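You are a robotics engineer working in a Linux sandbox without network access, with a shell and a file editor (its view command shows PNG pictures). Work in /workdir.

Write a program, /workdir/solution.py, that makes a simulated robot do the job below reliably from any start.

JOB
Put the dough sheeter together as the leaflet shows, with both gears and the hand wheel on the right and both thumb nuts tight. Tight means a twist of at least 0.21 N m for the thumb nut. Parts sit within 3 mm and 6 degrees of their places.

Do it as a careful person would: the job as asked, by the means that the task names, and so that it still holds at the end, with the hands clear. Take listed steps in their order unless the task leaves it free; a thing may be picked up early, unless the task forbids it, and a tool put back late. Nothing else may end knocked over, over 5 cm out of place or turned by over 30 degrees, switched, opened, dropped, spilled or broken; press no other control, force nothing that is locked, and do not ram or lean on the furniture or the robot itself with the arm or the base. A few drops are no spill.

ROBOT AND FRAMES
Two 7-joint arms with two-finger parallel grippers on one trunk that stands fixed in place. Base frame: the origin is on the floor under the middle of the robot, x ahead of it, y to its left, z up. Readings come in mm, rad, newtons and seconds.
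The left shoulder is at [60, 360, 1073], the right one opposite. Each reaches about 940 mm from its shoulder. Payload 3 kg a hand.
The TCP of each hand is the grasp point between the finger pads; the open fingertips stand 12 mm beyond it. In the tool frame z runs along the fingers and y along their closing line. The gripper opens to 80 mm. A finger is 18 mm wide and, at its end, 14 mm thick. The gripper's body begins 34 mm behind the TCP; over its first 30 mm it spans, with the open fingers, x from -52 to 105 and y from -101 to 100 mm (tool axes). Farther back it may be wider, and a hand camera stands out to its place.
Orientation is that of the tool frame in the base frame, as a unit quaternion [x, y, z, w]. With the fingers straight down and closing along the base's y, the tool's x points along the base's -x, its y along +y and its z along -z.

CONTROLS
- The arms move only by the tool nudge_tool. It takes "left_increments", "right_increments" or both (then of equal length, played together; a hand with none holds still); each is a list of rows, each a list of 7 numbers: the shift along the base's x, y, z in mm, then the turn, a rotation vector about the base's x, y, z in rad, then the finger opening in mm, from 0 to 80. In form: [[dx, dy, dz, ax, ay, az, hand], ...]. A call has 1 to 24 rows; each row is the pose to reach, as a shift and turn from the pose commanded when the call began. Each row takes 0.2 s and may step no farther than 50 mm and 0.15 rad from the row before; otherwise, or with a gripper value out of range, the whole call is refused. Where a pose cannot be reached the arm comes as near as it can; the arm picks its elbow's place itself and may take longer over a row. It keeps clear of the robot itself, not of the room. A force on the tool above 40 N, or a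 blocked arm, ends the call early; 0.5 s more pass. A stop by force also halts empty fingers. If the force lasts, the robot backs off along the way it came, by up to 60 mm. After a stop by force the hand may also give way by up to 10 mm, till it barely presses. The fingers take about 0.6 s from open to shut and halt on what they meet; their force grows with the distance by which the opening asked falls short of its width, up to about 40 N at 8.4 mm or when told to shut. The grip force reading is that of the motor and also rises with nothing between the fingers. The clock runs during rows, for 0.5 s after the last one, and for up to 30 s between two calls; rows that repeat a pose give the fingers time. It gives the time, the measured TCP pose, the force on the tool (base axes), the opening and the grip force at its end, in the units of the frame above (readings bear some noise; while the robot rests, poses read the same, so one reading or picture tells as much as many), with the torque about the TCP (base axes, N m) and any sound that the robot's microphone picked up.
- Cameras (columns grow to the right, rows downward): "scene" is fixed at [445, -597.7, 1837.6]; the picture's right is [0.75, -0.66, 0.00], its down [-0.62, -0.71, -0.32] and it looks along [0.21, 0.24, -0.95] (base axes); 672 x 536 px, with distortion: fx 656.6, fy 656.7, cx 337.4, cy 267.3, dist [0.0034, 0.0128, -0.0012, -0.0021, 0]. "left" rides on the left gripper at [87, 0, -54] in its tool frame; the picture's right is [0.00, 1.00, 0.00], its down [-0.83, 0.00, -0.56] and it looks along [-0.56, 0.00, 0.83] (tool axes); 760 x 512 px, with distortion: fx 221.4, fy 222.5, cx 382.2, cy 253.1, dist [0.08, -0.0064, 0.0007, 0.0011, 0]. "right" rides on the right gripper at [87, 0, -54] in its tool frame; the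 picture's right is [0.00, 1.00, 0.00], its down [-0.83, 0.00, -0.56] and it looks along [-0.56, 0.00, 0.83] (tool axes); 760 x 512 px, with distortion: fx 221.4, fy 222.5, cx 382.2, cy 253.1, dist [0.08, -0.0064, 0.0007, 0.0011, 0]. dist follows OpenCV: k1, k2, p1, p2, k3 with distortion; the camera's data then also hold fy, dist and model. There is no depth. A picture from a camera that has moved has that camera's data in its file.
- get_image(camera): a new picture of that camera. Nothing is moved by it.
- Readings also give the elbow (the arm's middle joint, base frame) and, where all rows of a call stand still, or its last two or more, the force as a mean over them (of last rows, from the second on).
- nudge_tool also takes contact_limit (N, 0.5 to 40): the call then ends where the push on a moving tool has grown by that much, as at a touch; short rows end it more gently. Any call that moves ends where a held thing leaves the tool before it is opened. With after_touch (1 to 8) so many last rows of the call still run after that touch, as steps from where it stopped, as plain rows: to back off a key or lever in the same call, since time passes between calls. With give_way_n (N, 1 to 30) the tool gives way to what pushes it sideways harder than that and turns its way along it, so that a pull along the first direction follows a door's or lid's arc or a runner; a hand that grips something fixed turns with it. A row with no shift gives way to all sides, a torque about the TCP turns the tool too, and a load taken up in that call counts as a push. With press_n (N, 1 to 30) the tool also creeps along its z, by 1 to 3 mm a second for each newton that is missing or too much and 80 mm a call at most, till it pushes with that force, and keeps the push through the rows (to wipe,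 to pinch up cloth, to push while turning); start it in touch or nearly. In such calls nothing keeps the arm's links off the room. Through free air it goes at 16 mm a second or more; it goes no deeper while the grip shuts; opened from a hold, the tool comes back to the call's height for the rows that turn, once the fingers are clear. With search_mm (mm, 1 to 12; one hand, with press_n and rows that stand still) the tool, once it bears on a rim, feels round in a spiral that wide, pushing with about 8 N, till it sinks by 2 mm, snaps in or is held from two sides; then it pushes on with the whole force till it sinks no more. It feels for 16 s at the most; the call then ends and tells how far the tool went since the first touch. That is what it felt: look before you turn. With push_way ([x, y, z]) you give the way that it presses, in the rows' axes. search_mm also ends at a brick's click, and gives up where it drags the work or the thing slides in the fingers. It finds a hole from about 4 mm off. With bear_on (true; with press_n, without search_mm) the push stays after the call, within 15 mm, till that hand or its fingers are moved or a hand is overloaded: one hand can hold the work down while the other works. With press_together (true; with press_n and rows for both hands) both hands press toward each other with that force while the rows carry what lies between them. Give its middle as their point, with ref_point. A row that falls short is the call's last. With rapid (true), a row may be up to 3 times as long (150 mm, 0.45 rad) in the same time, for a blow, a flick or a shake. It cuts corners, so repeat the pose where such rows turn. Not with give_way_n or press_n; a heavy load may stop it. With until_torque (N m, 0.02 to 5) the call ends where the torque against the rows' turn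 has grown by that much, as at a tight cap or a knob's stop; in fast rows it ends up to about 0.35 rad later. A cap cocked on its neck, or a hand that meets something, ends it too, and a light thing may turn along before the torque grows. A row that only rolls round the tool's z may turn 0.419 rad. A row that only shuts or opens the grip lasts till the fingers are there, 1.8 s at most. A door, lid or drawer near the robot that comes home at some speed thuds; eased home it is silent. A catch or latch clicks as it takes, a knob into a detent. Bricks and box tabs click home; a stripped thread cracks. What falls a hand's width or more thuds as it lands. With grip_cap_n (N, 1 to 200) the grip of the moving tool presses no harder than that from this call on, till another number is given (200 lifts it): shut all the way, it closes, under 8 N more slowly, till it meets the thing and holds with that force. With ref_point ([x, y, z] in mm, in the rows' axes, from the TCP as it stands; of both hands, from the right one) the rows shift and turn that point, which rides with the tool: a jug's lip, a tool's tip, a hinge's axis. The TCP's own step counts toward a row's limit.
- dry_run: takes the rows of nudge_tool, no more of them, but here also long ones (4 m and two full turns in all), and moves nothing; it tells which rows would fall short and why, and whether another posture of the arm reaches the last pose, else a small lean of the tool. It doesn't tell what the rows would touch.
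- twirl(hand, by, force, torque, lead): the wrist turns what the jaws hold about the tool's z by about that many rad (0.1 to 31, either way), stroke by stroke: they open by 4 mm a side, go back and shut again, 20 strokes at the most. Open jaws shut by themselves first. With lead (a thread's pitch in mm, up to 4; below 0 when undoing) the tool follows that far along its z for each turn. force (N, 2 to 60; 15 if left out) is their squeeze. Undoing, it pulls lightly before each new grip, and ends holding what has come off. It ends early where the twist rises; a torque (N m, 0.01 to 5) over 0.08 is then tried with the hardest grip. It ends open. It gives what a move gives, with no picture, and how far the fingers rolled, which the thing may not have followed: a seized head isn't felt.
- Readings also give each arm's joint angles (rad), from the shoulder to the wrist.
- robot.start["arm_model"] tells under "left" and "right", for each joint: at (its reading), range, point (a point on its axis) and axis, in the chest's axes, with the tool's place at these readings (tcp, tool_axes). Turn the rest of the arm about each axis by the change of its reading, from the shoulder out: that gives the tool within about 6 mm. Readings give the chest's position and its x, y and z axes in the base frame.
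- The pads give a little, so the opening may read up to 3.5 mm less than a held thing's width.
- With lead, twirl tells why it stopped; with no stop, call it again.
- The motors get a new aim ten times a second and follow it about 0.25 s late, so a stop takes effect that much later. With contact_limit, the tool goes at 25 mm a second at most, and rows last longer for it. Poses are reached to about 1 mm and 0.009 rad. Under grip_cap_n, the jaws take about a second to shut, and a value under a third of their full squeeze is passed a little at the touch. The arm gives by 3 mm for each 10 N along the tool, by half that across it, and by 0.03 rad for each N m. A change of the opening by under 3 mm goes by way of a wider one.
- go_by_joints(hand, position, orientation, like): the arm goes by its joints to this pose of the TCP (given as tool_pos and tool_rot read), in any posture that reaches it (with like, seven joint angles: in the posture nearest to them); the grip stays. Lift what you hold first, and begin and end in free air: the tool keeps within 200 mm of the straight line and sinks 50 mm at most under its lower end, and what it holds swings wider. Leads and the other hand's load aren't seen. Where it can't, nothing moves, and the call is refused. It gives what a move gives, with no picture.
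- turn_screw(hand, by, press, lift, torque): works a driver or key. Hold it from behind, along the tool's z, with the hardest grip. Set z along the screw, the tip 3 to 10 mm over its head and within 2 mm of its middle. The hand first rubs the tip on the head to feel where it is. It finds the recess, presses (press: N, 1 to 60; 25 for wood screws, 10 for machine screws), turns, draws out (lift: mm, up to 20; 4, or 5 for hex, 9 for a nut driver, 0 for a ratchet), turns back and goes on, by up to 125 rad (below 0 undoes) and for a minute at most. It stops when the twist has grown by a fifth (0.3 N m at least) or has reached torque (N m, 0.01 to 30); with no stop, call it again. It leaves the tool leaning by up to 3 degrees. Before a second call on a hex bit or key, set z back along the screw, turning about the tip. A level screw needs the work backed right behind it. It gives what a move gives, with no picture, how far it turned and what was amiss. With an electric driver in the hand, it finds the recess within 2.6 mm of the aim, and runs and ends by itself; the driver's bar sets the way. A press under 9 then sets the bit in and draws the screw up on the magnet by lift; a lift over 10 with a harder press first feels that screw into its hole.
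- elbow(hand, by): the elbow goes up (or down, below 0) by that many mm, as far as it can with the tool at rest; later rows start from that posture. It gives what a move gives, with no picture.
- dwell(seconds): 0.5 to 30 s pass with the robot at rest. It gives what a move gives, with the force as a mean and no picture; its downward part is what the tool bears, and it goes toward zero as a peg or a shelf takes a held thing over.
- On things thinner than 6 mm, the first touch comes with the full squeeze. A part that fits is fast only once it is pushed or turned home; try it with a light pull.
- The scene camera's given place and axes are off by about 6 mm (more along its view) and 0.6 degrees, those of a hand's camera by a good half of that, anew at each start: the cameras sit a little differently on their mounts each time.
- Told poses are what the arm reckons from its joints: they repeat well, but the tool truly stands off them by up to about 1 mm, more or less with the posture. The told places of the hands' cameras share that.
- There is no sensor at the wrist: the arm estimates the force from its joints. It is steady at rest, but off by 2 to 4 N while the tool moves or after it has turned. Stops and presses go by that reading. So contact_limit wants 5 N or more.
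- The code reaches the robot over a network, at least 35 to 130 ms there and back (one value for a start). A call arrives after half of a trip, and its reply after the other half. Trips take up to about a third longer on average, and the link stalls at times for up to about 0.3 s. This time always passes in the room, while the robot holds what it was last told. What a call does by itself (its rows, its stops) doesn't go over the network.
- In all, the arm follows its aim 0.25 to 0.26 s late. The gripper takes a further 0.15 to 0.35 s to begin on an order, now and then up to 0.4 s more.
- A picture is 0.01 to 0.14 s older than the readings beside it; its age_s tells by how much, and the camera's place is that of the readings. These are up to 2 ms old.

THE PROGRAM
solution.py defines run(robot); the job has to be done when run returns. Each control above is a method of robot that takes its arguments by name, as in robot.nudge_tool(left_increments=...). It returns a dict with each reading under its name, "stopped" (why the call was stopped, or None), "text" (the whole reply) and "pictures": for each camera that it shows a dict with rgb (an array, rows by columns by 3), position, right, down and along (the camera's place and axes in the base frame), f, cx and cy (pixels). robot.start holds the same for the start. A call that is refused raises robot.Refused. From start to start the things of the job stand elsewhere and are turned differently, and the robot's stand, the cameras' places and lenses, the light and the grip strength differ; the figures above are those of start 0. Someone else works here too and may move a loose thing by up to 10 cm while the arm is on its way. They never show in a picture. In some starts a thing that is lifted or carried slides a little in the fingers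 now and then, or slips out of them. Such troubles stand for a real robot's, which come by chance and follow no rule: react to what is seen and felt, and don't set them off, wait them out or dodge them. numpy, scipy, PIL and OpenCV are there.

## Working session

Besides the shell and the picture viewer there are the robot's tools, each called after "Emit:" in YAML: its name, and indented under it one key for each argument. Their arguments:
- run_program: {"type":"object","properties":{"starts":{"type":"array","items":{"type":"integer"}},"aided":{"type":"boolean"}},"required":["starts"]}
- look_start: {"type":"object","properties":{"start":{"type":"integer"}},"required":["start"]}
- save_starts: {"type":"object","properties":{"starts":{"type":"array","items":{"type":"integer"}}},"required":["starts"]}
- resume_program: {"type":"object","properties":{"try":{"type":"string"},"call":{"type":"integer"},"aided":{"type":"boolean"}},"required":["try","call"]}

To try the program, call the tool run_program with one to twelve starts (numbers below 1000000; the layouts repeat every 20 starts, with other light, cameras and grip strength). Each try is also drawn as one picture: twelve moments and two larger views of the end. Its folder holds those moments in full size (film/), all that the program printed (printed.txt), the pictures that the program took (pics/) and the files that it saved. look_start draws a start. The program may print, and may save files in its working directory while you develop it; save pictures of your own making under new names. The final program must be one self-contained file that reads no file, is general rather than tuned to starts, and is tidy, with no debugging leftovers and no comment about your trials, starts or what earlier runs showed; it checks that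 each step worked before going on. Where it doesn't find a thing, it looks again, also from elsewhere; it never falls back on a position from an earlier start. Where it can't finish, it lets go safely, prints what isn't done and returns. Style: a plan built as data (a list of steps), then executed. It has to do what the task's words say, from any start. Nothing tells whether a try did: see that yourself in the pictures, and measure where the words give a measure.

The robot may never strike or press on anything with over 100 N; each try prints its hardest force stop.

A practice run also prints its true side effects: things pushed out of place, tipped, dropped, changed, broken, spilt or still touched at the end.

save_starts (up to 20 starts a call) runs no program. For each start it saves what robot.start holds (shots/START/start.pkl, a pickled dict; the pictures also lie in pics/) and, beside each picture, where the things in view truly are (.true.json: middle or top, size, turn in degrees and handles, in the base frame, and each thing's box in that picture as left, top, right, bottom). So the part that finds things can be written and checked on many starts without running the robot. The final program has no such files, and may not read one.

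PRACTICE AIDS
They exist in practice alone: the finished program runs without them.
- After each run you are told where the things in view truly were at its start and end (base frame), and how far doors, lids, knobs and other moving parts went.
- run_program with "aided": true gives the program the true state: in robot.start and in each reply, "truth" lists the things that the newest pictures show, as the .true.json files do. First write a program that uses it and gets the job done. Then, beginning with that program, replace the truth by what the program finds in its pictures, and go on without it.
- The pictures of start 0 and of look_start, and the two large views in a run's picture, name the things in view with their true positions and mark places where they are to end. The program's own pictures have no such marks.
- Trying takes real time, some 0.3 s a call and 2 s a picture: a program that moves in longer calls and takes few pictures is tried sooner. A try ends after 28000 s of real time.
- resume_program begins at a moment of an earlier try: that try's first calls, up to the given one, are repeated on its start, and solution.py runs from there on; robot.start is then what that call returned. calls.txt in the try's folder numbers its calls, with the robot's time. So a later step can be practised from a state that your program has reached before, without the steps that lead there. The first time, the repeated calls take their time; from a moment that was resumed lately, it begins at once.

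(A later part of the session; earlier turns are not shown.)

```bash
cd /workdir && cat src/60_plan.py
```

```text
# ---------------------------------------------------------------- the plan

Grasp = namedtuple("Grasp", "pose width cost")
Handling = namedtuple("Handling", "grasps spare_grasps looks slide ahead", defaults=[0])
Step = namedtuple("Step", "name shape place")
Move = namedtuple("Move", "cost arm part grasp goal slide")

SLIGHT, STEEP, MIDDLE = (0, 15, -15, 30), (0, 15, -15, 30, -30, 45), [(0, 0, 0)]


def grasps(spots, tips, jaws, leans):
    """Tool poses in a part's axes.

    Spots are (x, y, cost) and jaws are (yaw, width, cost), where yaw 0 closes along y. Tips is
    the height of the fingertips. A lean above 0 lifts the camera.
    """
    return [Grasp(shift(x, y, tips + 12 * np.cos(np.radians(lean)) + 9 * abs(np.sin(np.radians(lean))))
                  @ turn("z", yaw + flip) @ DOWN @ turn("y", lean), width, spot_cost + jaw_cost + abs(lean) / 2)
            for x, y, spot_cost in spots for yaw, width, jaw_cost in jaws for flip in (0, 180) for lean in leans]


def box_grasps(shape, lie):
    """Grasps from all sides on a small part that lies like that."""
    wide, deep, high = 2 * abs(lie[:3, :3]) @ shape.half
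    jaws = [(yaw, abs(turn("z", yaw)[1, :2]) @ (wide, deep), 40 * (yaw % 90 > 0)) for yaw in range(0, 180, 18)]
    spots = MIDDLE + [(x, y, 30) for x, y in ((8, 0), (-8, 0), (0, 8), (0, -8))]
    return [Grasp(inverse(lie) @ pose, width, cost + width / 2)
            for pose, width, cost in grasps(spots, high - (20 if shape is NUT and high > 20 else 11), jaws, STEEP)]


def turning_grasps(shape, lie, then):
    """Grasps that lean one way while the part has one lie, and the other way once it has the next."""
    up, side = lie[2, :3], then[2, :3]
    across = np.cross(up, side)
    basis = shift(*shape.middle + sum(way * max(22 - abs(way) @ shape.half, abs(way) @ shape.half - 9)
                                      for way in (up, side)))
    basis[:3, :3] = np.column_stack([side, across, up])
    return [Grasp(basis @ turn("z", flip) @ DOWN @ turn("y", lean), 2 * abs(across) @ shape.half, 0)
            for flip, lean in ((0, 54), (180, -36))]


def bearing_handling(tips, entry, slide):
    return Handling(grasps(MIDDLE, tips, [(90, 23, 0)], SLIGHT), [], [entry + 8], slide)


def roller_handling(balance, looks):
    def around(offsets):
        return [Grasp(turn("x", roll) @ shift(x) @ turn("z", flip) @ DOWN @ turn("y", lean) @ shift(z=-2.5), 40,
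                      abs(x - balance) + (lean + abs(roll)) / 2)
                for x in offsets for flip in (0, 180) for lean in (0, 8, 16) for roll in (0, 20, -20)]
    return Handling(around((0, 8, 17, 26)), around([balance]), looks, 0)


def lip_spots(*offsets):
    return [(side * 74.5, y, abs(y)) for side in BOTH for y in offsets]


HANDLING = {
    TRAY: Handling(grasps([(x, 0, 0) for x in (-7, 7)], 7, [(0, 58, 0)], [15]),
                   grasps([(x, 0, abs(x) / 2) for x in (0, 25, -25)], 5, [(0, 58, 0)], STEEP)
                   + grasps([(side * 73.8, 0, 30) for side in BOTH], 5, [(90, 2, 0)], STEEP), [125, 45], 4),
    BRASS: bearing_handling(7, POST_TOP - SLOT_FOOT, 52),
    WHITE: bearing_handling(28, POST_TOP - SLOT_FOOT - 18, 20),
    BLACK: bearing_handling(11, POST_TOP - SLOT_FOOT - 59, 14),
    WHEEL_ROLLER: roller_handling(15, [92, 32]),
    PLAIN_ROLLER: roller_handling(5, [50]),
    BAR: Handling(grasps(MIDDLE, 2, [(90, 22, 0)], SLIGHT),
                  grasps([(0, y, abs(y) / 2) for y in (0, 25, -25)], 2,
                         [(90, 22, 0), (60, 38, 60), (120, 38, 60), (35, 64, 90), (145, 64, 90)], STEEP), [37], 2),
    NUT: Handling(grasps(MIDDLE, 3, [(yaw, 30, 0) for yaw in range(0, 180, 30)], [0]),
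                  grasps(MIDDLE, 2, [(yaw, 30, 0) for yaw in range(0, 180, 30)], STEEP), [27], 0),
    PLATE: Handling(grasps(lip_spots(0, 15, -15), 5, [(90, 3, 0)], SLIGHT),
                    grasps(lip_spots(0, 20, -20), 5, [(90, 3, 0)], STEEP), [30, 20], 0, 25),
}

PLAN = [
    Step("flour tray", TRAY, (0, SLOT_Y, BASE_TOP)),
    Step("left brass bearing", BRASS, (-WALL_X, SLOT_Y, SLOT_FOOT)),
    Step("right brass bearing", BRASS, (WALL_X, SLOT_Y, SLOT_FOOT)),
    Step("wheel roller", WHEEL_ROLLER, (0, SLOT_Y, SLOT_FOOT + 18)),
    Step("left white bearing", WHITE, (-WALL_X, SLOT_Y, SLOT_FOOT + 18)),
    Step("right white bearing", WHITE, (WALL_X, SLOT_Y, SLOT_FOOT + 18)),
    Step("plain roller", PLAIN_ROLLER, (0, SLOT_Y, SLOT_FOOT + 59)),
    Step("left black bearing", BLACK, (-WALL_X, SLOT_Y, SLOT_FOOT + 59)),
    Step("right black bearing", BLACK, (WALL_X, SLOT_Y, SLOT_FOOT + 59)),
    Step("left cap bar", BAR, (-WALL_X, SLOT_Y, POST_TOP)),
    Step("right cap bar", BAR, (WALL_X, SLOT_Y, POST_TOP)),
    Step("left thumb nut", NUT, (-WALL_X, STUD_Y, POST_TOP + 10)),
    Step("right thumb nut", NUT, (WALL_X, STUD_Y, POST_TOP + 10)),
    Step("feed plate", PLATE, (0, FEED_Y, FEED_TOP)),
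]

POST_GRASPS = grasps([(-WALL_X, STUD_Y, 0)], POST_TOP - 12, [(90, 13.4, 0)], [0])
PICK_PLAY, RELEASE_PLAY = 12, 5.5


def by_cost(moves):
    return sorted(moves, key=lambda move: move.cost)


def can_grasp(room, arm, part, pose, grasp, margin):
    """Whether the arm could take the part like this if it stood at that pose."""
    tool = pose @ grasp.pose
    movers = hand(tool, grasp.width + PICK_PLAY)
    return (arm.linkage.spans(tool, 6) and lowest(movers[:2]) > TABLE_Z + 1 and lowest(movers[2:]) > TABLE_Z + 5
            and room.space(movers, part) > margin and room.reaches(arm, tool, Thing(part.shape, inverse(grasp.pose))))


def ways_to_lift(room, part, margins=(6, 3, 1)):
    """A few moves that get the part off the table, with as much room round the hand as there is."""
    choice = part.is_upright() and HANDLING[part.shape].spare_grasps or box_grasps(part.shape, part.lie())
    moves = by_cost(Move(grasp.cost, arm, part, grasp, None, None) for grasp in choice for arm in room.arms)
    for margin in margins:
        fine = (move for move in moves if can_grasp(room, move.arm, part, part.pose, move.grasp, margin))
        lifts = list(itertools.islice(fine, 6))
        if lifts:
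            return lifts
    return []


def ways_to_fit(room, step):
    """The moves by which a part could come to its place, wherever it is now."""
    handling, frame, moves = HANDLING[step.shape], room.all(FRAME)[0], []
    for grasp, twin in itertools.product(handling.grasps, step.shape.twins):
        goal = shift(*step.place) @ twin
        for slide in range(0, handling.slide + 1, 2):
            tool = frame.pose @ shift(z=slide) @ goal @ grasp.pose
            space = room.space(hand(tool, grasp.width + RELEASE_PLAY))
            if space > 1.4:
                moves += [Move(grasp.cost + slide + 3 * max(0, 4 - space), arm, None, grasp, goal, slide)
                          for arm in room.arms if arm.linkage.spans(tool, 15 + handling.ahead)
                          and room.reaches(arm, tool, Thing(step.shape, inverse(grasp.pose)))]
                break
    return by_cost(moves)


def direct_move(room, parts, fits):
    moves = [fit._replace(part=part, cost=fit.cost + gap(fit.arm.aim, part.pose)[0] / 50)
             for fit in fits for part in parts if part.is_upright()]
    return next((move for move in by_cost(moves)
                 if can_grasp(room, move.arm, move.part, move.part.pose, move.grasp, 3)), None)


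def free_poses(room, part, lie, arms, margin):
    """Poses on the table with room for the part, in reach of the arms, the nearest first."""
    table = room.table
    spots = table_grid(np.arange(table.front + 50, table.front + 440, 25),
                       np.arange(table.right + 120, table.left - 100, 25)).reshape(-1, 3)
    for arm in arms:
        spots = spots[abs(length((spots - arm.linkage.shoulder)[:, :2]) - 550) < 250]
    for spot in spots[length(spots - part.centre()).argsort()]:
        for yaw in range(0, 180, 20):
            there = Thing(part.shape, shift(*spot) @ turn("z", yaw) @ lie)
            if there.skin()[:, 0].min() > table.front + 15 and room.space([there], part) >= margin:
                yield from (there.pose, shift(*spot) @ turn("z", yaw + 180) @ lie)


def relay_move(room, lifts, lie, sequels):
    """One of the lifts, to a spot on the table from where one of the sequels can take the part on."""
    for margin in (AMPLE, 8) if lifts else ():
        part = lifts[0].part
        for pose in free_poses(room, part, lie, {move.arm for move in lifts[:1] + sequels[:1]}, margin):
            if not sequels or any(can_grasp(room, move.arm, part, pose, move.grasp, 0.6 * margin)
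                                  for move in sequels[:4]):
                for lift in lifts:
                    if can_grasp(room, lift.arm, part, pose, lift.grasp, 0.4 * margin):
                        return lift._replace(goal=pose)
    return None


def handier_move(room, part, fits):
    """A move after which the part is nearer to being fitted: turned toward upright, or better placed."""
    lie, lies = part.lie(), part.shape.lies
    if part.is_upright():
        return relay_move(room, ways_to_lift(room, part), lie, fits)
    then = lies[1] if lie[2, 2] < -0.5 else lies[0]
    arms = sorted(room.arms, key=lambda arm: length(part.centre() - arm.linkage.shoulder))
    turns = [Move(0, arm, part, grasp, None, None) for arm in arms for grasp in turning_grasps(part.shape, lie, then)]
    ready = [move for move in turns if can_grasp(room, move.arm, part, part.pose, move.grasp, 4)]
    return relay_move(room, ready, then, []) or relay_move(room, ways_to_lift(room, part), lie, turns)


def aside_move(room, part, shunned):
    """A move that takes the part to a free spot well away from some points."""
    for lift in ways_to_lift(room, part)[:2]:
        for pose in free_poses(room, part, part.lie(), [lift.arm], AMPLE):
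            if (length(np.array(shunned)[:, :2] - pose[:2, 3]).min() > 160
                    and can_grasp(room, lift.arm, part, pose, lift.grasp, 12)):
                return lift._replace(goal=pose)
    return None


def resting_places(room, arm):
    """Where the held part can be set down: where it came from, or on a free spot near there."""
    part, grasp = Thing(arm.load.shape, arm.source), Grasp(inverse(arm.load.pose), arm.opening, 0)
    elsewhere = itertools.islice(free_poses(room, part, part.lie(), [arm], AMPLE), 0, None, 7)
    for pose in itertools.chain([arm.source], elsewhere):
        if can_grasp(room, arm, part, pose, grasp, 1):
            yield pose


def lack_of_room(room, step):
    """By how much the frame has to go to its left for the step's part to clear what stands around."""
    frame, fixtures = room.all(FRAME)[0], room.all(REST, LEAFLET, BAG)
    for lack in (0, 10, 20, 25):
        coming = Thing(step.shape, frame.pose @ shift(-lack) @ shift(*step.place))
        if all(coming.distance(fixture) > 7 for fixture in fixtures):
            return lack
    return 0


def clearing_move(room, step, loose):
    """A move that rescues a part which the step would hit or hem in, if there is one."""
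    coming = Thing(step.shape, room.all(FRAME)[0].pose @ shift(*step.place))
    fuller = room.holding(room.things + [coming])
    for part in loose:
        if part.shape is not step.shape and length(coming.skin() - part.centre()).min() < 120 and (
                part.distance(coming) < 8 or not ways_to_lift(fuller, part, [3])):
            move = aside_move(room, part, coming.skin())
            if move:
                return move
    return None


def next_move(room, step, loose):
    """The move that fits a part, else one that sets it down handier, else one that clears its way."""
    parts, fits = [part for part in loose if part.shape is step.shape], ways_to_fit(room, step)
    if not parts or not fits:
        raise Trouble("no arm can get to its place" if parts else "it is nowhere to be seen")
    parts.sort(key=lambda part: not part.is_upright())
    between = (parts[0].centre() + room.all(FRAME)[0].centre()) / 2
    blockers = sorted((part for part in loose if part.shape in SMALL and part is not parts[0]),
                      key=lambda part: length(part.centre() - between))
    for count in range(len(blockers[:5]) + 1):
        emptier = room.holding(room.others(*blockers[:count]))
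        parts = [part for part in parts if part in emptier.things]
        relays = filter(None, (handier_move(emptier, part, fits) for part in parts))
        move = direct_move(emptier, parts, fits) or next(relays, None)
        if move and count:
            needed = move.goal if move.slide is None else move.part.pose
            move = aside_move(room, blockers[count - 1], [move.part.centre(), needed[:3, 3]])
        if move:
            return move
    raise Trouble("no arm can take hold of it")
```

```bash
cd /workdir && cat src/70_job.py
```

```text
# ---------------------------------------------------------------- the work

HOVER, SURE, CLEAR, ATTEMPTS = 50, 0.55, 0.65, 10
THREAD, NUT_GRIP, FIRM_TWIST, LEAST_TWIST = 7.5, 24, 0.35, 0.23
SEARCH_ORDER = [(WHEEL_ROLLER,), (PLAIN_ROLLER, PLATE, TRAY), (BAR,), (BRASS, WHITE, BLACK, NUT)]


class Job:
    """What is known of the room, what is still to do, and the skills that do it."""

    def __init__(self, robot):
        self.arms = [Arm(robot, "left"), Arm(robot, "right")]
        shots = robot.start["pictures"]
        self.first_pictures = [Picture(shots["scene"])] + [Picture(shots[arm.side], arm.opening) for arm in self.arms]
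        self.room = Room(self.arms, find_table(self.first_pictures))
        self.troubles = (Trouble, robot.Refused)
        self.to_do, self.fitted = list(PLAN), {}
        self.frame = self.home = self.sighted = self.handled = None
        self.sure = SURE

    def loose(self):
        return [thing for thing in self.room.all(*HANDLING) if thing not in self.fitted.values()]

    def missing(self):
        """The shapes of the parts that are known neither on the frame nor on the table."""
        shapes = Counter(step.shape for step in PLAN) - Counter(thing.shape for thing in self.room.things)
        return list(shapes.elements())

    def nearest_arms(self, thing):
        return sorted(self.arms, key=lambda arm: gap(arm.aim, thing.pose)[0])

    # ---- looking

    def look_from(self, arm, tool):
        self.room.bring(arm, tool)
        if arm.grip < 80:
            arm.set_grip(80)
        return arm.look()

    def overview(self, aside=0):
        """Pictures of the whole table from high up, by arm."""
        table = self.room.table
        stations = [shift(max(table.front, 180) + x, table.right + y + aside, 1090) @ DOWN @ turn("y", lean)
                    @ shift(*-MOUNT[:3, 3]) for y in (190, 420, 660, 890) for x, lean in ((110, 20), (230, 0))]
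        return {arm: [self.look_from(arm, tool) for tool in stations
                      if tool[1, 3] * arm.linkage.shoulder[1] >= 0 and self.room.reaches(arm, tool)]
                for arm in self.arms}

    def circle_frame(self, arm):
        """Pictures of the frame and what lies round it, from four sides."""
        toward = unit((self.frame.pose[:3, 3] - arm.linkage.shoulder) * (1, 1, 0))
        pictures = []
        for yaw, aside in ((-80, 50), (0, -50), (85, 50), (170, -50)):
            facing = np.degrees(np.arctan2(toward[1], toward[0])) - yaw * np.sign(arm.linkage.shoulder[1])
            for short in (0, 40, -40, 80, 120, 160):
                spot = apply(self.frame.pose, (aside, 0, STUD_TOP + 40)) - short * toward
                tool = shift(*spot) @ turn("z", facing) @ DOWN
                if self.room.reaches(arm, tool) and self.room.space(hand(tool, 80)) >= AMPLE:
                    pictures.append(self.look_from(arm, tool))
                    break
        return pictures

    def circle(self, spot):
        """Close pictures of a spot on the table from all sides."""
        heights = (60, 90, 140, 200)[0 if set(self.missing()) <= set(SMALL) else 2:]
        pictures = []
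        for arm in sorted(self.arms, key=lambda arm: length(spot - arm.linkage.shoulder)):
            for yaw in range(-150, 180, 60) if len(pictures) < 4 else ():
                tools = (shift(*spot[:2], TABLE_Z + z) @ turn("z", yaw) @ DOWN @ shift(x)
                         for z in heights for x in (25, -20, 70))
                tool = next((tool for tool in tools
                             if self.room.space(hand(tool, 80)) > 8 and self.room.reaches(arm, tool)), None)
                if tool is not None:
                    pictures.append(self.look_from(arm, tool))
        return pictures

    def find_fixtures(self, pictures, known):
        """Starts the room afresh with the known things, the frame, the leaflet and the bag."""
        chart = Chart(pictures, self.room.table, [])
        things = known or chart.find([FRAME], [], 0.4)
        if not things:
            raise Trouble("the frame is nowhere to be seen")
        for shape in (LEAFLET, BAG):
            things += chart.find([shape], things, 0.25)
        self.frame, self.room.things = things[0], things

    def find_parts(self, pictures, fallen):
        """Finds the missing parts, and looks closer wherever there is doubt."""
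        room, known, circled = self.room, list(self.room.things), []
        while True:
            room.things = list(known)
            chart = Chart(pictures, room.table, room.others(*room.all(REST)))
            for shapes in SEARCH_ORDER:
                room.things += chart.find([shape for shape in self.missing() if shape in shapes], room.things,
                                          fallen=fallen)
                if not room.all(REST) and PLAIN_ROLLER in shapes:
                    room.things += chart.find_rest(room.things)
            spots = [part.centre() for part in room.others(*known)
                     if part.shape in SMALL and (fallen and part.shape.lies[1:] or part.score < CLEAR)]
            if self.missing():
                spots += [self.handled.centre()] if self.handled else []
                spots += list(apply(self.frame.pose, [(150, 30, 0), (0, 120, 0), (-140, 30, 0), (0, -115, 0)]))
            spots = [spot for spot in spots if all(length((spot - other)[:2]) > 35 for other in circled)]
            if not spots or len(circled) > 7:
                return
            circled.append(spots[0])
            pictures = pictures + self.circle(spots[0])

    def get_bearings(self, aside):
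        """Finds the table and all that is on it, and learns how the hands' cameras sit."""
        views = self.overview(aside)
        self.room.set_table(find_table(self.first_pictures + sum(views.values(), [])))
        self.find_fixtures(sum(views.values(), []), [])
        for arm in reversed(self.arms):
            around = self.circle_frame(arm)
            if around:
                arm.camera_offset, self.frame.pose = calibrate(self.frame, around)
            views[arm] += around
            for picture in views[arm]:
                picture.correct(arm.camera_offset)
        self.find_fixtures(sum(views.values(), []), [self.frame])
        self.find_parts(sum(views.values(), []), fallen=False)
        self.home = self.frame.pose

    def take_stock(self, aside):
        """Looks over the table again. The part handled last, and any that has gone, is sought afresh."""
        pictures = sum(self.overview(aside).values(), [])
        chart = Chart(pictures, self.room.table, [])
        seen = chart.confirm(self.frame, list(self.fitted.values()))
        self.move_frame(seen if seen.score > SURE else by_score([seen] + chart.find([FRAME], [], 0.3))[0])
        for part in self.loose():
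            others = self.room.others(part)
            seen = fit_standing(part, chart.best_views(part, others), others, 5, min(part.shape.yaw_doubt, 10))
            part.pose, part.score = seen.pose, seen.score
            if part is self.handled or part.score < CLEAR:
                self.room.things.remove(part)
        self.find_parts(pictures, fallen=True)

    def move_frame(self, seen):
        for thing in self.fitted.values():
            thing.pose = seen.pose @ inverse(self.frame.pose) @ thing.pose
        self.frame.pose, self.frame.score = seen.pose, seen.score

    def refit_frame(self, arm, picture):
        """Follows the frame if it has shifted, and notes how it stands to the hand just now."""
        tops = {step: part for step, part in self.fitted.items() if step.shape in (BAR, NUT) and step not in self.to_do}
        whole = Thing(copy.deepcopy(FRAME), self.frame.pose)
        for step in tops:
            whole.shape.attach(step.shape, step.place)
        blockers = self.room.others(self.frame, *tops.values()) + ([arm.load.moved(picture.tool)] if arm.load else [])
        seen = fit_standing(whole, [picture], blockers, 6, 3)
        if seen.score < self.sure:
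            raise Trouble("the frame is not where it was")
        self.move_frame(seen)
        self.sighted = refine(seen, [picture], blockers, shift(*picture.eye), spans(1, 1, 0.5, 0.1, 0.1, 0.3)).pose

    def refit_part(self, part, picture, distance, angle):
        """Follows a loose part, as long as it is within so many mm and degrees of where it was."""
        seen = fit_standing(part, [picture], self.room.others(part), distance, min(part.shape.yaw_doubt, angle))
        if seen.score < self.sure or np.greater(gap(part.pose, seen.pose), (1.5 * distance, angle)).any():
            raise Trouble(f"the {part.shape.name} is not where it was")
        part.pose, part.score = seen.pose, seen.score

    def refit_load(self, arm, picture):
        arm.load = fit_held(arm.load.moved(picture.tool), picture, self.room.things).moved(inverse(picture.tool))

    def is_in_place(self, part):
        """Looks at a fitted part from one side and, failing that, from others."""
        arm = self.nearest_arms(part)[0]
        above = raised(arm.aim, None)
        if length((above[:3, 3] - part.centre())[:2]) > 100:
            above = raised(shift(*part.centre()) @ DOWN, None)
        outward = self.frame.pose[:3, 0] * np.sign(apply(inverse(self.frame.pose), above[:3, 3])[0])
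        for aside in (70, -60, 0) if part.shape in SMALL else (0, -50, 50):
            tool = shift(*aside * outward) @ above
            if self.room.reaches(arm, tool) and self.room.space(hand(tool, 80)) > 10:
                picture = self.look_from(arm, tool)
                part.score = fit_standing(part, [picture], self.room.others(part), 2, 2).score
                if part.score > SURE - 0.1:
                    return True
        return False

    def check(self, step):
        """Makes sure that the step's part is in its place."""
        if not self.is_in_place(self.fitted[step]):
            part = self.fitted.pop(step)
            self.room.things.remove(part)
            self.take_stock(0)
            if step.shape not in self.missing() and min(thing.score for thing in self.room.all(step.shape)) > SURE:
                raise Trouble("it has fallen out of its place")
            self.fitted[step] = part
            self.room.things.append(part)
            print(f"The {step.name} was felt to go in, but the pictures do not show it clearly.")

    # ---- handling

    def pick(self, move):
        arm, part, grasp = move.arm, move.part, move.grasp
        self.handled = part
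        self.refit_part(part, self.look_from(arm, shift(z=HOVER) @ part.pose @ grasp.pose),
                        8 + part.shape.radius / 20, 20)
        arm.grip = grasp.width + PICK_PLAY
        tool = part.pose @ grasp.pose
        arm.follow(straight(arm.aim, shift(z=HOVER - 5) @ tool) + [shift(z=HOVER - 5) @ tool] * 2)
        if arm.feel(tool) and gap(arm.pose, tool)[0] > 3:
            raise Trouble("the hand met something on its way down")
        self.refit_part(part, arm.look(), 3 + part.shape.radius / 40, 8)
        arm.set_grip(0)
        if arm.opening < 0.5 or abs(arm.opening - grasp.width) > 3.5:
            raise Trouble(f"the {part.shape.name} has moved between the fingers")
        self.room.things.remove(part)
        arm.load, arm.source = Thing(part.shape, inverse(grasp.pose)), part.pose

    def let_go(self, arm, part):
        """Opens the fingers and leaves the held part as given."""
        arm.load, self.handled = None, part
        self.room.things.append(part)
        arm.set_grip(arm.opening + RELEASE_PLAY)

    def withdraw(self, arm):
        """Lifts the hand out from among things; where it snags, a little to one side."""
        for x, y in ((0, 0), (0, 0), (3, 0), (-6, 0), (3, 3), (0, -6)):
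            if not arm.feel(arm.aim @ shift(x, y), shift(z=30) @ arm.aim @ shift(x, y), limit=10):
                break
        arm.go(raised(arm.aim, arm.load))

    def set_down(self, arm, pose):
        self.room.travel(arm, shift(z=HOVER) @ pose @ inverse(arm.load.pose))
        self.refit_load(arm, arm.look())
        tool = pose @ inverse(arm.load.pose)
        arm.feel(shift(z=HOVER - 10) @ tool, shift(z=-1) @ tool)
        if arm.pose[2, 3] > tool[2, 3] + 8:
            raise Trouble(f"the {arm.load.shape.name} met something above the table")
        self.let_go(arm, Thing(arm.load.shape, pose))
        self.withdraw(arm)

    def slide_frame(self, distance):
        """Draws the frame to its left by one of its posts."""
        frame = self.frame
        for arm, grasp in itertools.product(self.nearest_arms(frame), POST_GRASPS):
            if all(can_grasp(self.room, arm, frame, frame.pose @ shift(-x), grasp, 3) for x in (0, distance)):
                self.refit_frame(arm, self.look_from(arm, shift(z=HOVER) @ frame.pose @ grasp.pose))
                arm.set_grip(grasp.width + PICK_PLAY)
                arm.feel(frame.pose @ grasp.pose)
                arm.set_grip(0)
                arm.feel(frame.pose @ shift(-distance) @ grasp.pose, limit=35)
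                self.move_frame(Thing(FRAME, shift(*(arm.pose - frame.pose @ grasp.pose)[:2, 3]) @ frame.pose))
                arm.set_grip(grasp.width + PICK_PLAY)
                self.withdraw(arm)
                return self.take_stock(0)

    def tool_for(self, move, height):
        return self.sighted @ shift(z=height) @ move.goal @ inverse(move.arm.load.pose)

    def height(self, move):
        """How far the held part is above its place."""
        return (move.arm.pose - self.tool_for(move, 0))[2, 3]

    def line_up(self, move, height, ahead=np.eye(4)):
        """Brings the held part to that height over its place, by eye."""
        arm = move.arm
        for _ in range(3):
            if arm.feel(ahead @ self.tool_for(move, height)):
                raise Trouble("it met something above its place")
            picture = arm.look()
            self.refit_load(arm, picture)
            slid, tilted = gap(arm.load.pose, inverse(move.grasp.pose))
            if arm.load.score < self.sure - 0.1 or slid > 10 or tilted > 10:
                raise Trouble("it has slid in the fingers")
            self.refit_frame(arm, picture)
            if max(gap(arm.aim, ahead @ self.tool_for(move, height))) < 3:
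                break

    def lower(self, move, start):
        """Lowers the held part from that height. Returns whether it went in."""
        arm, depth = move.arm, THREAD if move.part.shape is NUT else move.slide
        enough = 7 if move.part.shape is TRAY else depth + 2.5
        arm.feel(self.tool_for(move, start - 4), self.tool_for(move, depth - 1))
        for groping in ({}, {"search_mm": 4}):
            if self.height(move) > enough and move.part.shape is not TRAY:
                arm.follow([arm.aim] * 3, press_n=8, push_way=[0, 0, -1], **groping)
        if self.height(move) > enough:
            arm.go(shift(z=start - self.height(move)) @ arm.aim)
        return self.height(move) <= enough

    def insert(self, move):
        arm, handling = move.arm, HANDLING[move.part.shape]
        ahead = shift(*-handling.ahead * self.frame.pose[:3, 1])
        self.sighted = self.frame.pose
        self.room.travel(arm, ahead @ self.tool_for(move, handling.looks[0] + 25))
        for height in handling.looks[:-1]:
            self.line_up(move, height, ahead)
        try:
            for _ in range(3):
                self.line_up(move, handling.looks[-1])
                if self.lower(move, handling.looks[-1]):
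                    return
            raise Trouble("it does not go in")
        except Trouble:
            arm.feel(ahead @ arm.aim)
            raise

    def grip_nut(self, step):
        """Closes a hand on the nut that sits on its stud, centred by eye. Returns the arm."""
        def tool(arm):
            return shift(*apply(self.sighted, step.place)) @ shift(z=NUT_GRIP) @ turn("z", heading(arm.aim)) @ DOWN

        self.sighted = self.frame.pose
        arm = max(self.nearest_arms(self.fitted[step]), key=lambda arm: self.room.reaches(arm, tool(arm)))
        arm.set_grip(50)
        if gap(arm.aim, tool(arm))[0] > 15:
            self.room.bring(arm, shift(z=30) @ tool(arm))
        arm.feel(shift(z=5) @ arm.aim)
        self.refit_frame(arm, arm.look())
        if arm.feel(tool(arm)) and gap(arm.pose, tool(arm))[0] > 3:
            raise Trouble("the hand met something beside the stud")
        arm.set_grip(0)
        if arm.opening < 20:
            self.room.things.remove(self.fitted.pop(step))
            raise Trouble("it is no longer on its stud")
        return arm

    def tighten(self, step):
        """Runs the nut down till it is felt to be tight; where the fingers slip on it, by wringing."""
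        arm = self.grip_nut(step)
        tight = any(arm.twirl(by, FIRM_TWIST) for by in (18, 18, 5))
        for _ in range(3):
            if not tight:
                arm.wring()
                tight = arm.twirl(3, LEAST_TWIST)
        arm.roll(-arm.roll_angle())
        if not tight:
            print(f"The {step.name} is turned as hard as the fingers can, but {LEAST_TWIST} N m were not felt.")

    def fit(self, move, step):
        self.insert(move)
        part = Thing(step.shape, self.frame.pose @ move.goal)
        self.fitted[step] = part
        self.let_go(move.arm, part)

    # ---- carrying out the plan

    def free_hands(self):
        """Sets down what is held and lifts the hands clear."""
        for arm in self.arms:
            if not arm.load:
                arm.set_grip(max(arm.grip, arm.opening + RELEASE_PLAY))
            self.withdraw(arm)
            for pose in itertools.islice(resting_places(self.room, arm), 4) if arm.load else ():
                with contextlib.suppress(*self.troubles):
                    if arm.load:
                        self.set_down(arm, pose)

    def bring_in(self, step):
        """Gets the step's part to its place, setting it or others down on the way where that is needed."""
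        lack = lack_of_room(self.room, step)
        if lack and gap(self.home, self.frame.pose)[0] + lack < 32:
            self.slide_frame(lack + 8)
        for _ in range(10):
            move = clearing_move(self.room, step, self.loose()) or next_move(self.room, step, self.loose())
            self.pick(move)
            if move.slide is not None:
                return self.fit(move, step)
            self.set_down(move.arm, move.goal)
            if self.handled.lie() is not move.part.lie():
                self.take_stock(0)
        raise Trouble("it cannot be brought within reach of its place")

    def attempt(self, step):
        if step not in self.fitted:
            self.bring_in(step)
        if step.shape is NUT:
            self.tighten(step)
        self.withdraw(self.nearest_arms(self.fitted[step])[0])
        self.check(step)

    def carry_out(self, step):
        """Does one step; after a trouble, takes stock and tries again."""
        for failures in range(ATTEMPTS):
            self.sure, aside = SURE - 0.02 * failures, (0, 0, 70, -70, 35)[failures % 5]
            try:
                if failures:
                    self.free_hands()
                if self.home is None:
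                    self.get_bearings(aside)
                elif failures:
                    self.take_stock(aside)
                self.attempt(step)
                return True
            except self.troubles as trouble:
                print(f"{step.name}: {trouble}")
        return False

    def stand_clear(self):
        with contextlib.suppress(*self.troubles):
            self.free_hands()
        for arm in self.arms:
            with contextlib.suppress(*self.troubles):
                self.room.park(arm)


def run(robot):
    job = Job(robot)
    while job.to_do and job.carry_out(job.to_do[0]):
        job.to_do.pop(0)
    job.stand_clear()
    print("Not done: " + ", ".join(step.name for step in job.to_do) if job.to_do else "All parts are fitted.")
```

```bash
cd /workdir && cat dev/lib.py dev/spy.py dev/aid3.py dev/exp_nut.py dev/sum.py dev/ed.py dev/par.sh
```

```text
import glob,os,pickle,json,sys,time
for _f in sorted(glob.glob('/workdir/src/*.py')): exec(compile(open(_f).read(),_f,'exec'))
np.set_printoptions(suppress=True,precision=2,linewidth=200)
def true_things(i):
    T={}
    for c in ('scene','left','right'):
        for t in json.load(open(f'/workdir/shots/{i%20}/pics/000_{c}.true.json'))['things']: T[(t['name'],tuple(t['centre']))]=t
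    return list(T.values())
BYNAME={s.name:s for s in (FRAME,TRAY,BAR,NUT,PLATE,BRASS,WHITE,BLACK,WHEEL_ROLLER,PLAIN_ROLLER,REST)}
def truth_thing(t):
    s=BYNAME.get(t['name'])
    if s is None: return None
    c=t['centre']
    if s in (WHEEL_ROLLER,PLAIN_ROLLER):
        lie=s.lies[0] if c[2]>783 else s.lies[1]
        return Thing(s,shift(c[0],c[1],740)@turn('z',t['yaw'])@shift(-28.5 if s is WHEEL_ROLLER else -5)@lie)
    return Thing(s,shift(c[0],c[1],t['foot_top_z'][0])@turn('z',t['yaw']))
TABLES={0:(435,-775),1:(430,-685),2:(185,-525),3:(330,-580),4:(345,-580),5:(340,-575),6:(390,-530),7:(295,-535),8:(310,-730),9:(390,-535),10:(290,-525),11:(235,-580),12:(390,-530),13:(340,-575),14:(345,-690),15:(435,-725),16:(340,-685),17:(385,-575),18:(385,-630),19:(235,-575)}
def true_table(i):
    f,r=TABLES[i%20]; return Table(f,f+TABLE_DEPTH,r,r+TABLE_WIDTH)
def yaw_of(pose): return float(np.degrees(np.arctan2(pose[1,0],pose[0,0])))
class Fake:
    def __init__(s,i): s.start=pickle.load(open(f'/workdir/shots/{i}/start.pkl','rb'))
def mk(i):
    r=Fake(i); arms=[Arm(r,'left'),Arm(r,'right')]; room=Room(arms,true_table(i)); room.things=[x for x in map(truth_thing,true_things(i)) if x]; return room
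def why(room,movers,*ign): return sorted((round(float(m.distance(t)),1),m.shape.name,t.shape.name) for m in movers for t in room.others(*ign)+room.furniture)[:2]
def load_run(name):
    d=rundir(name); log=pickle.load(open(d+'/log.pkl','rb'))
    files=[f for f in sorted(glob.glob(d+'/pics/*.png')) if not os.path.basename(f).startswith('000_')]
    assert len(files)==len(log),(len(files),len(log))
    for e,f in zip(log,files): e['file']=f
    return log
def pic(e,offset=None):
    p=Picture(dict(e['data'],rgb=cv2.imread(e['file'])[:,:,::-1]),e['opening']); o=e.get('offset') if offset is None else offset
    if o is not None: p.correct(o)
    return p
def draw(p,things,blockers=(),size=500,zoom=True,pad=12,colours=((255,255,0),(0,255,0),(255,0,255),(0,255,255))):
    uvs=[p.project(edges_in_view(t,p,[b for b in blockers if b is not t])[0]) for t in things]
    if zoom and len(uvs[0]):
        uv=uvs[0]; c=(uv.min(0)+uv.max(0))/2; k=size/2/((uv.max(0)-uv.min(0)).max()/2+pad); W=H=size
    else: c=np.array(p.rgb.shape[1::-1])/2; k=size/p.rgb.shape[1]; W=size; H=int(size*512/760) if not zoom else size
    if p.gripper: k=-k
    A=np.array([[k,0,W/2-k*c[0]],[0,k,H/2-k*c[1]]]); im=cv2.warpAffine(np.ascontiguousarray(p.rgb[:,:,::-1]),A,(W,H),flags=cv2.INTER_CUBIC); im=(255*(im/255)**.7).astype(np.uint8)
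    for j,uv in enumerate(uvs):
        for q in uv@A[:,:2].T+A[:,2]: cv2.circle(im,(int(round(q[0])),int(round(q[1]))),1 if abs(k)>2 else 0,colours[j%len(colours)],-1)
    return im
def sheet(ims,cols=3,f='/tmp/m.png'):
    ims=list(ims)
    while len(ims)%cols: ims.append(ims[0]*0)
    cv2.imwrite(f,np.vstack([np.hstack(ims[i:i+cols]) for i in range(0,len(ims),cols)]))
def calls(name,a=0,b=None):
    C=pickle.load(open(rundir(name)+'/calls.pkl','rb'))
    for i,c in list(enumerate(C,1))[a:b]:
        k=c['k']; x=c.get('x',{})
        if c['n']=='get_image': print(i,'image',k['camera']); continue
        h=k.get('hand') or ('left' if 'left_increments' in k else 'right'); rows=k.get(h+'_increments')
        print(i,h[0],x.get('clock'),f"{len(rows)}r {np.round(rows[-1],2).tolist()}" if rows else 'J',{a[:5]:b for a,b in k.items() if np.isscalar(b) and a!='hand'},x.get(h+'_tool_pos'),np.round(x.get(h+'_joint angles',[]),2).tolist(),'F',x.get(h+'_wrist_force'),'o',x.get(h+'_opening'),(x.get('stopped') or c.get('refused') or '').split(': ')[-1][:28])
def load_exact(d):
    return load_run(d+'/')
def rundir(name):
    name=name.rstrip('/'); d='/workdir/runs/'+name
    return d if os.path.isdir(d) else glob.glob(d+'*')[0]
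def crop(e,c,r,size=300):
    p=pic(e); c=np.array(c,float); uv=p.project(c[None])[0]; k=size/2/(r*p.focal[0]/((c-p.eye)@p.pose[:3,2]))
    A=np.array([[-k,0,size/2+k*uv[0]],[0,-k,size/2+k*uv[1]]]); return cv2.warpAffine(np.ascontiguousarray(p.rgb[:,:,::-1]),A,(size,size),flags=cv2.INTER_CUBIC)
def show(run,i,size=600):
    e=load_run(run)[i]; p=pic(e); th=[]
    if 'frame' in e: th.append(Thing(FRAME,e['frame']))
    if 'load' in e: th.append(Thing(BYNAME[e['load'][0]],p.tool@e['load'][2]))
    return draw(p,th,th,size,zoom=False)

import pickle, time, traceback
np.set_printoptions(suppress=True,precision=2,linewidth=200)
BYNAME={s.name:s for s in (FRAME,TRAY,BAR,NUT,PLATE,BRASS,WHITE,BLACK,WHEEL_ROLLER,PLAIN_ROLLER,REST)}
def truth_thing(t):
    s=BYNAME.get(t['name'])
    c=t['centre']
    if t['name']=='leaflet': return Thing(LEAFLET,shift(*t['centre'][:2],740)@turn('z',t['yaw'])@shift(y=-96))
    if s is None: return None
    if s in (WHEEL_ROLLER,PLAIN_ROLLER):
        lie=s.lies[0] if c[2]>783 else s.lies[1]
        return Thing(s,shift(c[0],c[1],740)@turn('z',t['yaw'])@shift(-28.5 if s is WHEEL_ROLLER else -5)@lie)
    return Thing(s,shift(c[0],c[1],t['foot_top_z'][0])@turn('z',t['yaw']))
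class Spy:
    def __init__(s,r): s.r=r; s.start=r.start; s.Refused=r.Refused; s.truth=[]; s.all={}; s.log=[]; s.calls=[]; s.tag='start'; s.open={'left':80,'right':80}; s.last=r.start
    def __getattr__(s,n):
        f=getattr(s.r,n)
        def g(**k):
            try: x=f(**k)
            except s.Refused as e:
                print('   REFUSED',len(s.calls),n,str(e)[:200]); s.calls.append(dict(n=n,k=k,refused=str(e),tag=s.tag)); raise
            s.calls.append(dict(n=n,k=k,tag=s.tag,x={a:b for a,b in x.items() if a not in('pictures','truth','text','arm_model')},text=x.get('text','')[:400]))
            if n=='get_image':
                s.truth=x.get('truth',[]); s.truth=s.truth['things'] if isinstance(s.truth,dict) else s.truth
                for t in s.truth: s.all[(t['name'],tuple(t['centre']))]=t
                d={a:b for a,b in x['pictures'][k['camera']].items() if a!='rgb'}
                s.log.append(dict(cam=k['camera'],tag=s.tag,truth=s.truth,opening=s.open.get(k['camera']),data=d,call=len(s.calls)))
            else:
                s.last=x
                for h in s.open: s.open[h]=x.get(h+'_opening',s.open[h])
                if n=='go_by_joints' and abs(np.array(x[k['hand']+'_joint angles'])-k['like']).max()>0.1: print('   POSTURE',len(s.calls),np.array(k['like']),x[k['hand']+'_joint angles'])
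                if x.get('stopped'): print('   STOP',len(s.calls),x['stopped'].split(': ',1)[-1].split(';')[0][-40:])
                for l in x['text'].split('\n'):
                    if 'sound' in l or 'heard' in l: print('   ',len(s.calls),l[:150])
            return x
        return g
    def save(s):
        print('\n'*3000)
        pickle.dump(s.log,open('log.pkl','wb')); pickle.dump(s.calls,open('calls.pkl','wb'))
def sv(a,b): return step_between(a,b)*[1,1,1,57.3,57.3,57.3]
T0=time.time()

_run=run
def run(robot):
    robot=Spy(robot); J=Job; G={}
    def wrap(name,pre=None,post=None):
        f=getattr(J,name)
        def g(job,*a,**k):
            G['job']=job; v=pre and pre(job,*a)
            try: r=f(job,*a,**k); G['r']=r; return r
            finally: post and post(job,v,*a)
        setattr(J,name,g)
    def tag(t): robot.tag=t
    def name(job): return job.to_do[0].name if job.to_do else ''
    wrap('overview',lambda j,*a:tag('survey')); wrap('circle_frame',lambda j,*a:tag('cal')); wrap('insert',lambda j,*a:tag('put '+name(j))); wrap('set_down',lambda j,*a:tag('down '+name(j)))
    wrap('is_in_place',lambda j,*a:tag('check '+name(j)),lambda j,v,part:(print('  check',round(part.score,2),*[('TRUE',(apply(inverse(j.frame.pose),t['centre'])).round(1).tolist(),t['tilt']) for t in robot.truth if t['name']==part.shape.name and length(np.array(t['centre'])-part.centre())<60],round(time.time()-T0)),robot.log[-1].update(frame=j.frame.pose)))
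    wrap('get_bearings',None,lambda j,v,a:(print(np.array(j.room.table)),[print(arm.side,4,sv(np.eye(4),arm.camera_offset)) for arm in j.arms]))
    def err(t):
        T=[x for e in robot.log[-8:] for x in e['truth'] if x['name']==t.shape.name] or [x for x in robot.all.values() if x['name']==t.shape.name]
        if not T or t.shape not in SMALL: return ''
        x=min(T,key=lambda x:length(t.centre()-x['centre'])); return f" err {length(t.centre()-x['centre']):.0f} tilt {np.degrees(np.arccos(np.clip(t.pose[2,2],-1,1))):.0f}/{x['tilt']};"
    wrap('find_parts',lambda j,p:list(j.room.things),lambda j,v,p:print('STOCK',len(robot.log),'missing',len(j.missing()),*[f'{t.shape.name[:3]} {t.pose[0,3]:.0f},{t.pose[1,3]:.0f} {t.score:.2f}'+err(t) for t in j.room.others(*(v if len(v)>3 else []))]))
    wrap('circle',lambda j,s:(tag('circle'),print('  circle',s[:2].round(),len(robot.log))),lambda j,v,s:robot.log[-1].update(room=[(t.shape.name,t.pose) for t in j.room.things]))
    wrap('slide_frame',lambda j,d:print('SLIDE',d))
    wrap('pick',lambda j,m:(tag('pick '+name(j)),print('>',name(j),'|',m.part.shape.name,m.arm.side,m.grasp.cost,m.slide,'pic',len(robot.log),'call',len(robot.calls))))
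    wrap('refit_part',lambda j,p,*a:p.pose,lambda j,v,p,*a:print('  part',sv(v,p.pose)[[0,1,5]],round(p.score,2)))
    wrap('refit_load',lambda j,arm,p:arm.load.pose,lambda j,v,arm,p:(print('  load',sv(np.eye(4),arm.load.pose@inverse(v)),round(arm.load.score,2)),robot.log[-1].update(load=(arm.load.shape.name,v,arm.load.pose))))
    wrap('refit_frame',lambda j,*a:j.frame.pose,lambda j,v,*a:(print('  frame',sv(v,j.frame.pose)[[0,1,5]],round(j.frame.score,2)),robot.log[-1].update(frame=j.frame.pose)))
    wrap('lower',None,lambda j,v,m,s:m.arm.load and print('  height',round(j.height(m),1)))
    lk=Arm.look
    def look(arm):
        p=lk(arm); robot.log[-1].update(offset=arm.camera_offset); return p
    Arm.look=look
    try: (globals().get('extra') or (lambda r:0))(robot); _run(robot)
    except Exception: traceback.print_exc()
    robot.save()

PLAN[:]=[PLAN[9],PLAN[11]]
def extra(robot):
    def yaw(arm):
        a=arm.aim; arm.look(); arm.aim=a; f=[t['yaw'] for t in robot.truth if t['name']=='sheeter frame']
        return [(t['yaw'],t['centre'][2],(arm.pose[:3,3]-t['centre']).round(1).tolist()) for t in robot.truth if t['name']=='thumb nut' and t['centre'][2]>850]+f
    def tw(arm,by,force,torque,lead):
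        t0=robot.last['clock']; x=robot.twirl(hand=arm.side,by=by,force=force,torque=torque,lead=lead); arm.note(x); arm.aim=arm.pose
        print('EXP twirl',by,force,torque,(x['stopped'] or '')[:50],x['fingers rolled'],x['strokes'],round(x['clock']-t0),arm.opening,arm.angles[6],yaw(arm))
    def tighten(job,step):
        arm=job.nearest_arms(job.fitted[step])[0]; job.straddle(arm,step); arm.go(shift(z=7)@arm.aim); arm.roll(-arm.roll_angle()); print('EXP begin',yaw(arm))
        tw(arm,31,15,.12,1.25); tw(arm,10,15,.12,1.25)
        job.straddle(arm,step)
        for t in (.15,.18,.21,.24,.27,.3,.35,.4,.5): tw(arm,2,60,t,.05)
        job.straddle(arm,step)
        for k in range(2): arm.roll(-2.2-arm.roll_angle()); arm.set_grip(0); arm.roll(4.4); arm.set_grip(40); print('EXP long',yaw(arm))
    Job.tighten=tighten
# sum.py RUN [starts]: troubles of each try with the line before them
import sys,glob,re
for d in sorted(glob.glob(f'/workdir/runs/{sys.argv[1]}_start*')):
    if sys.argv[2:] and d.split('start')[1] not in sys.argv[2:]: continue
    print('==',d.split('start')[1]); L=[re.sub(' +',' ',l.rstrip()) for l in open(d+'/printed.txt') if l.strip() and 'POSTURE' not in l]; pic=''; m=''
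    for i,l in enumerate(L):
        if l[0]=='>': pic=l[l.index('pic'):].replace('pic ','p').replace(' call ','c')+(' relay' if ' None ' in l else '')
        elif l.startswith(' check'):
            if float(l.split()[1])<.45: print('   ',pic,l[:60])
        elif re.match(' (part|load|frame|height)',l): m=l
        elif 'sound' in l or 'REFUSED' in l or 'N (the' in l: print('   ',l[:70])
        elif not re.match(r' |STOCK|\[|(left|right) 4',l): print(' ',pic,re.sub(r': the \w+ \w+ (is|has|slipped)',r': \1',l).replace('bearing','b')[:110],'|',m)
import glob
def path(f): return glob.glob(f'/workdir/src/{f}*')[0]
def sub(f,a,b,n=1):
    f=path(f); s=open(f).read(); assert s.count(a)==n or (n==0 and a in s),(f,a,s.count(a)); open(f,'w').write(s.replace(a,b))
def between(f,a,b,new):
    f=path(f); s=open(f).read(); i=s.index(a); j=s.index(b,i+1) if b else len(s); open(f,'w').write(s[:i]+new+s[j:])
#!/bin/bash
# par.sh script args... : splits args over two processes
export OMP_NUM_THREADS=1 OPENBLAS_NUM_THREADS=1
s=$1; shift; a=(); b=(); k=0; for x in "$@"; do ((k++%2)) && b+=($x) || a+=($x); done
python3 $s "${a[@]}" >/tmp/1 2>&1 & python3 $s "${b[@]}" >/tmp/2 2>&1; wait; cat /tmp/1 /tmp/2
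```

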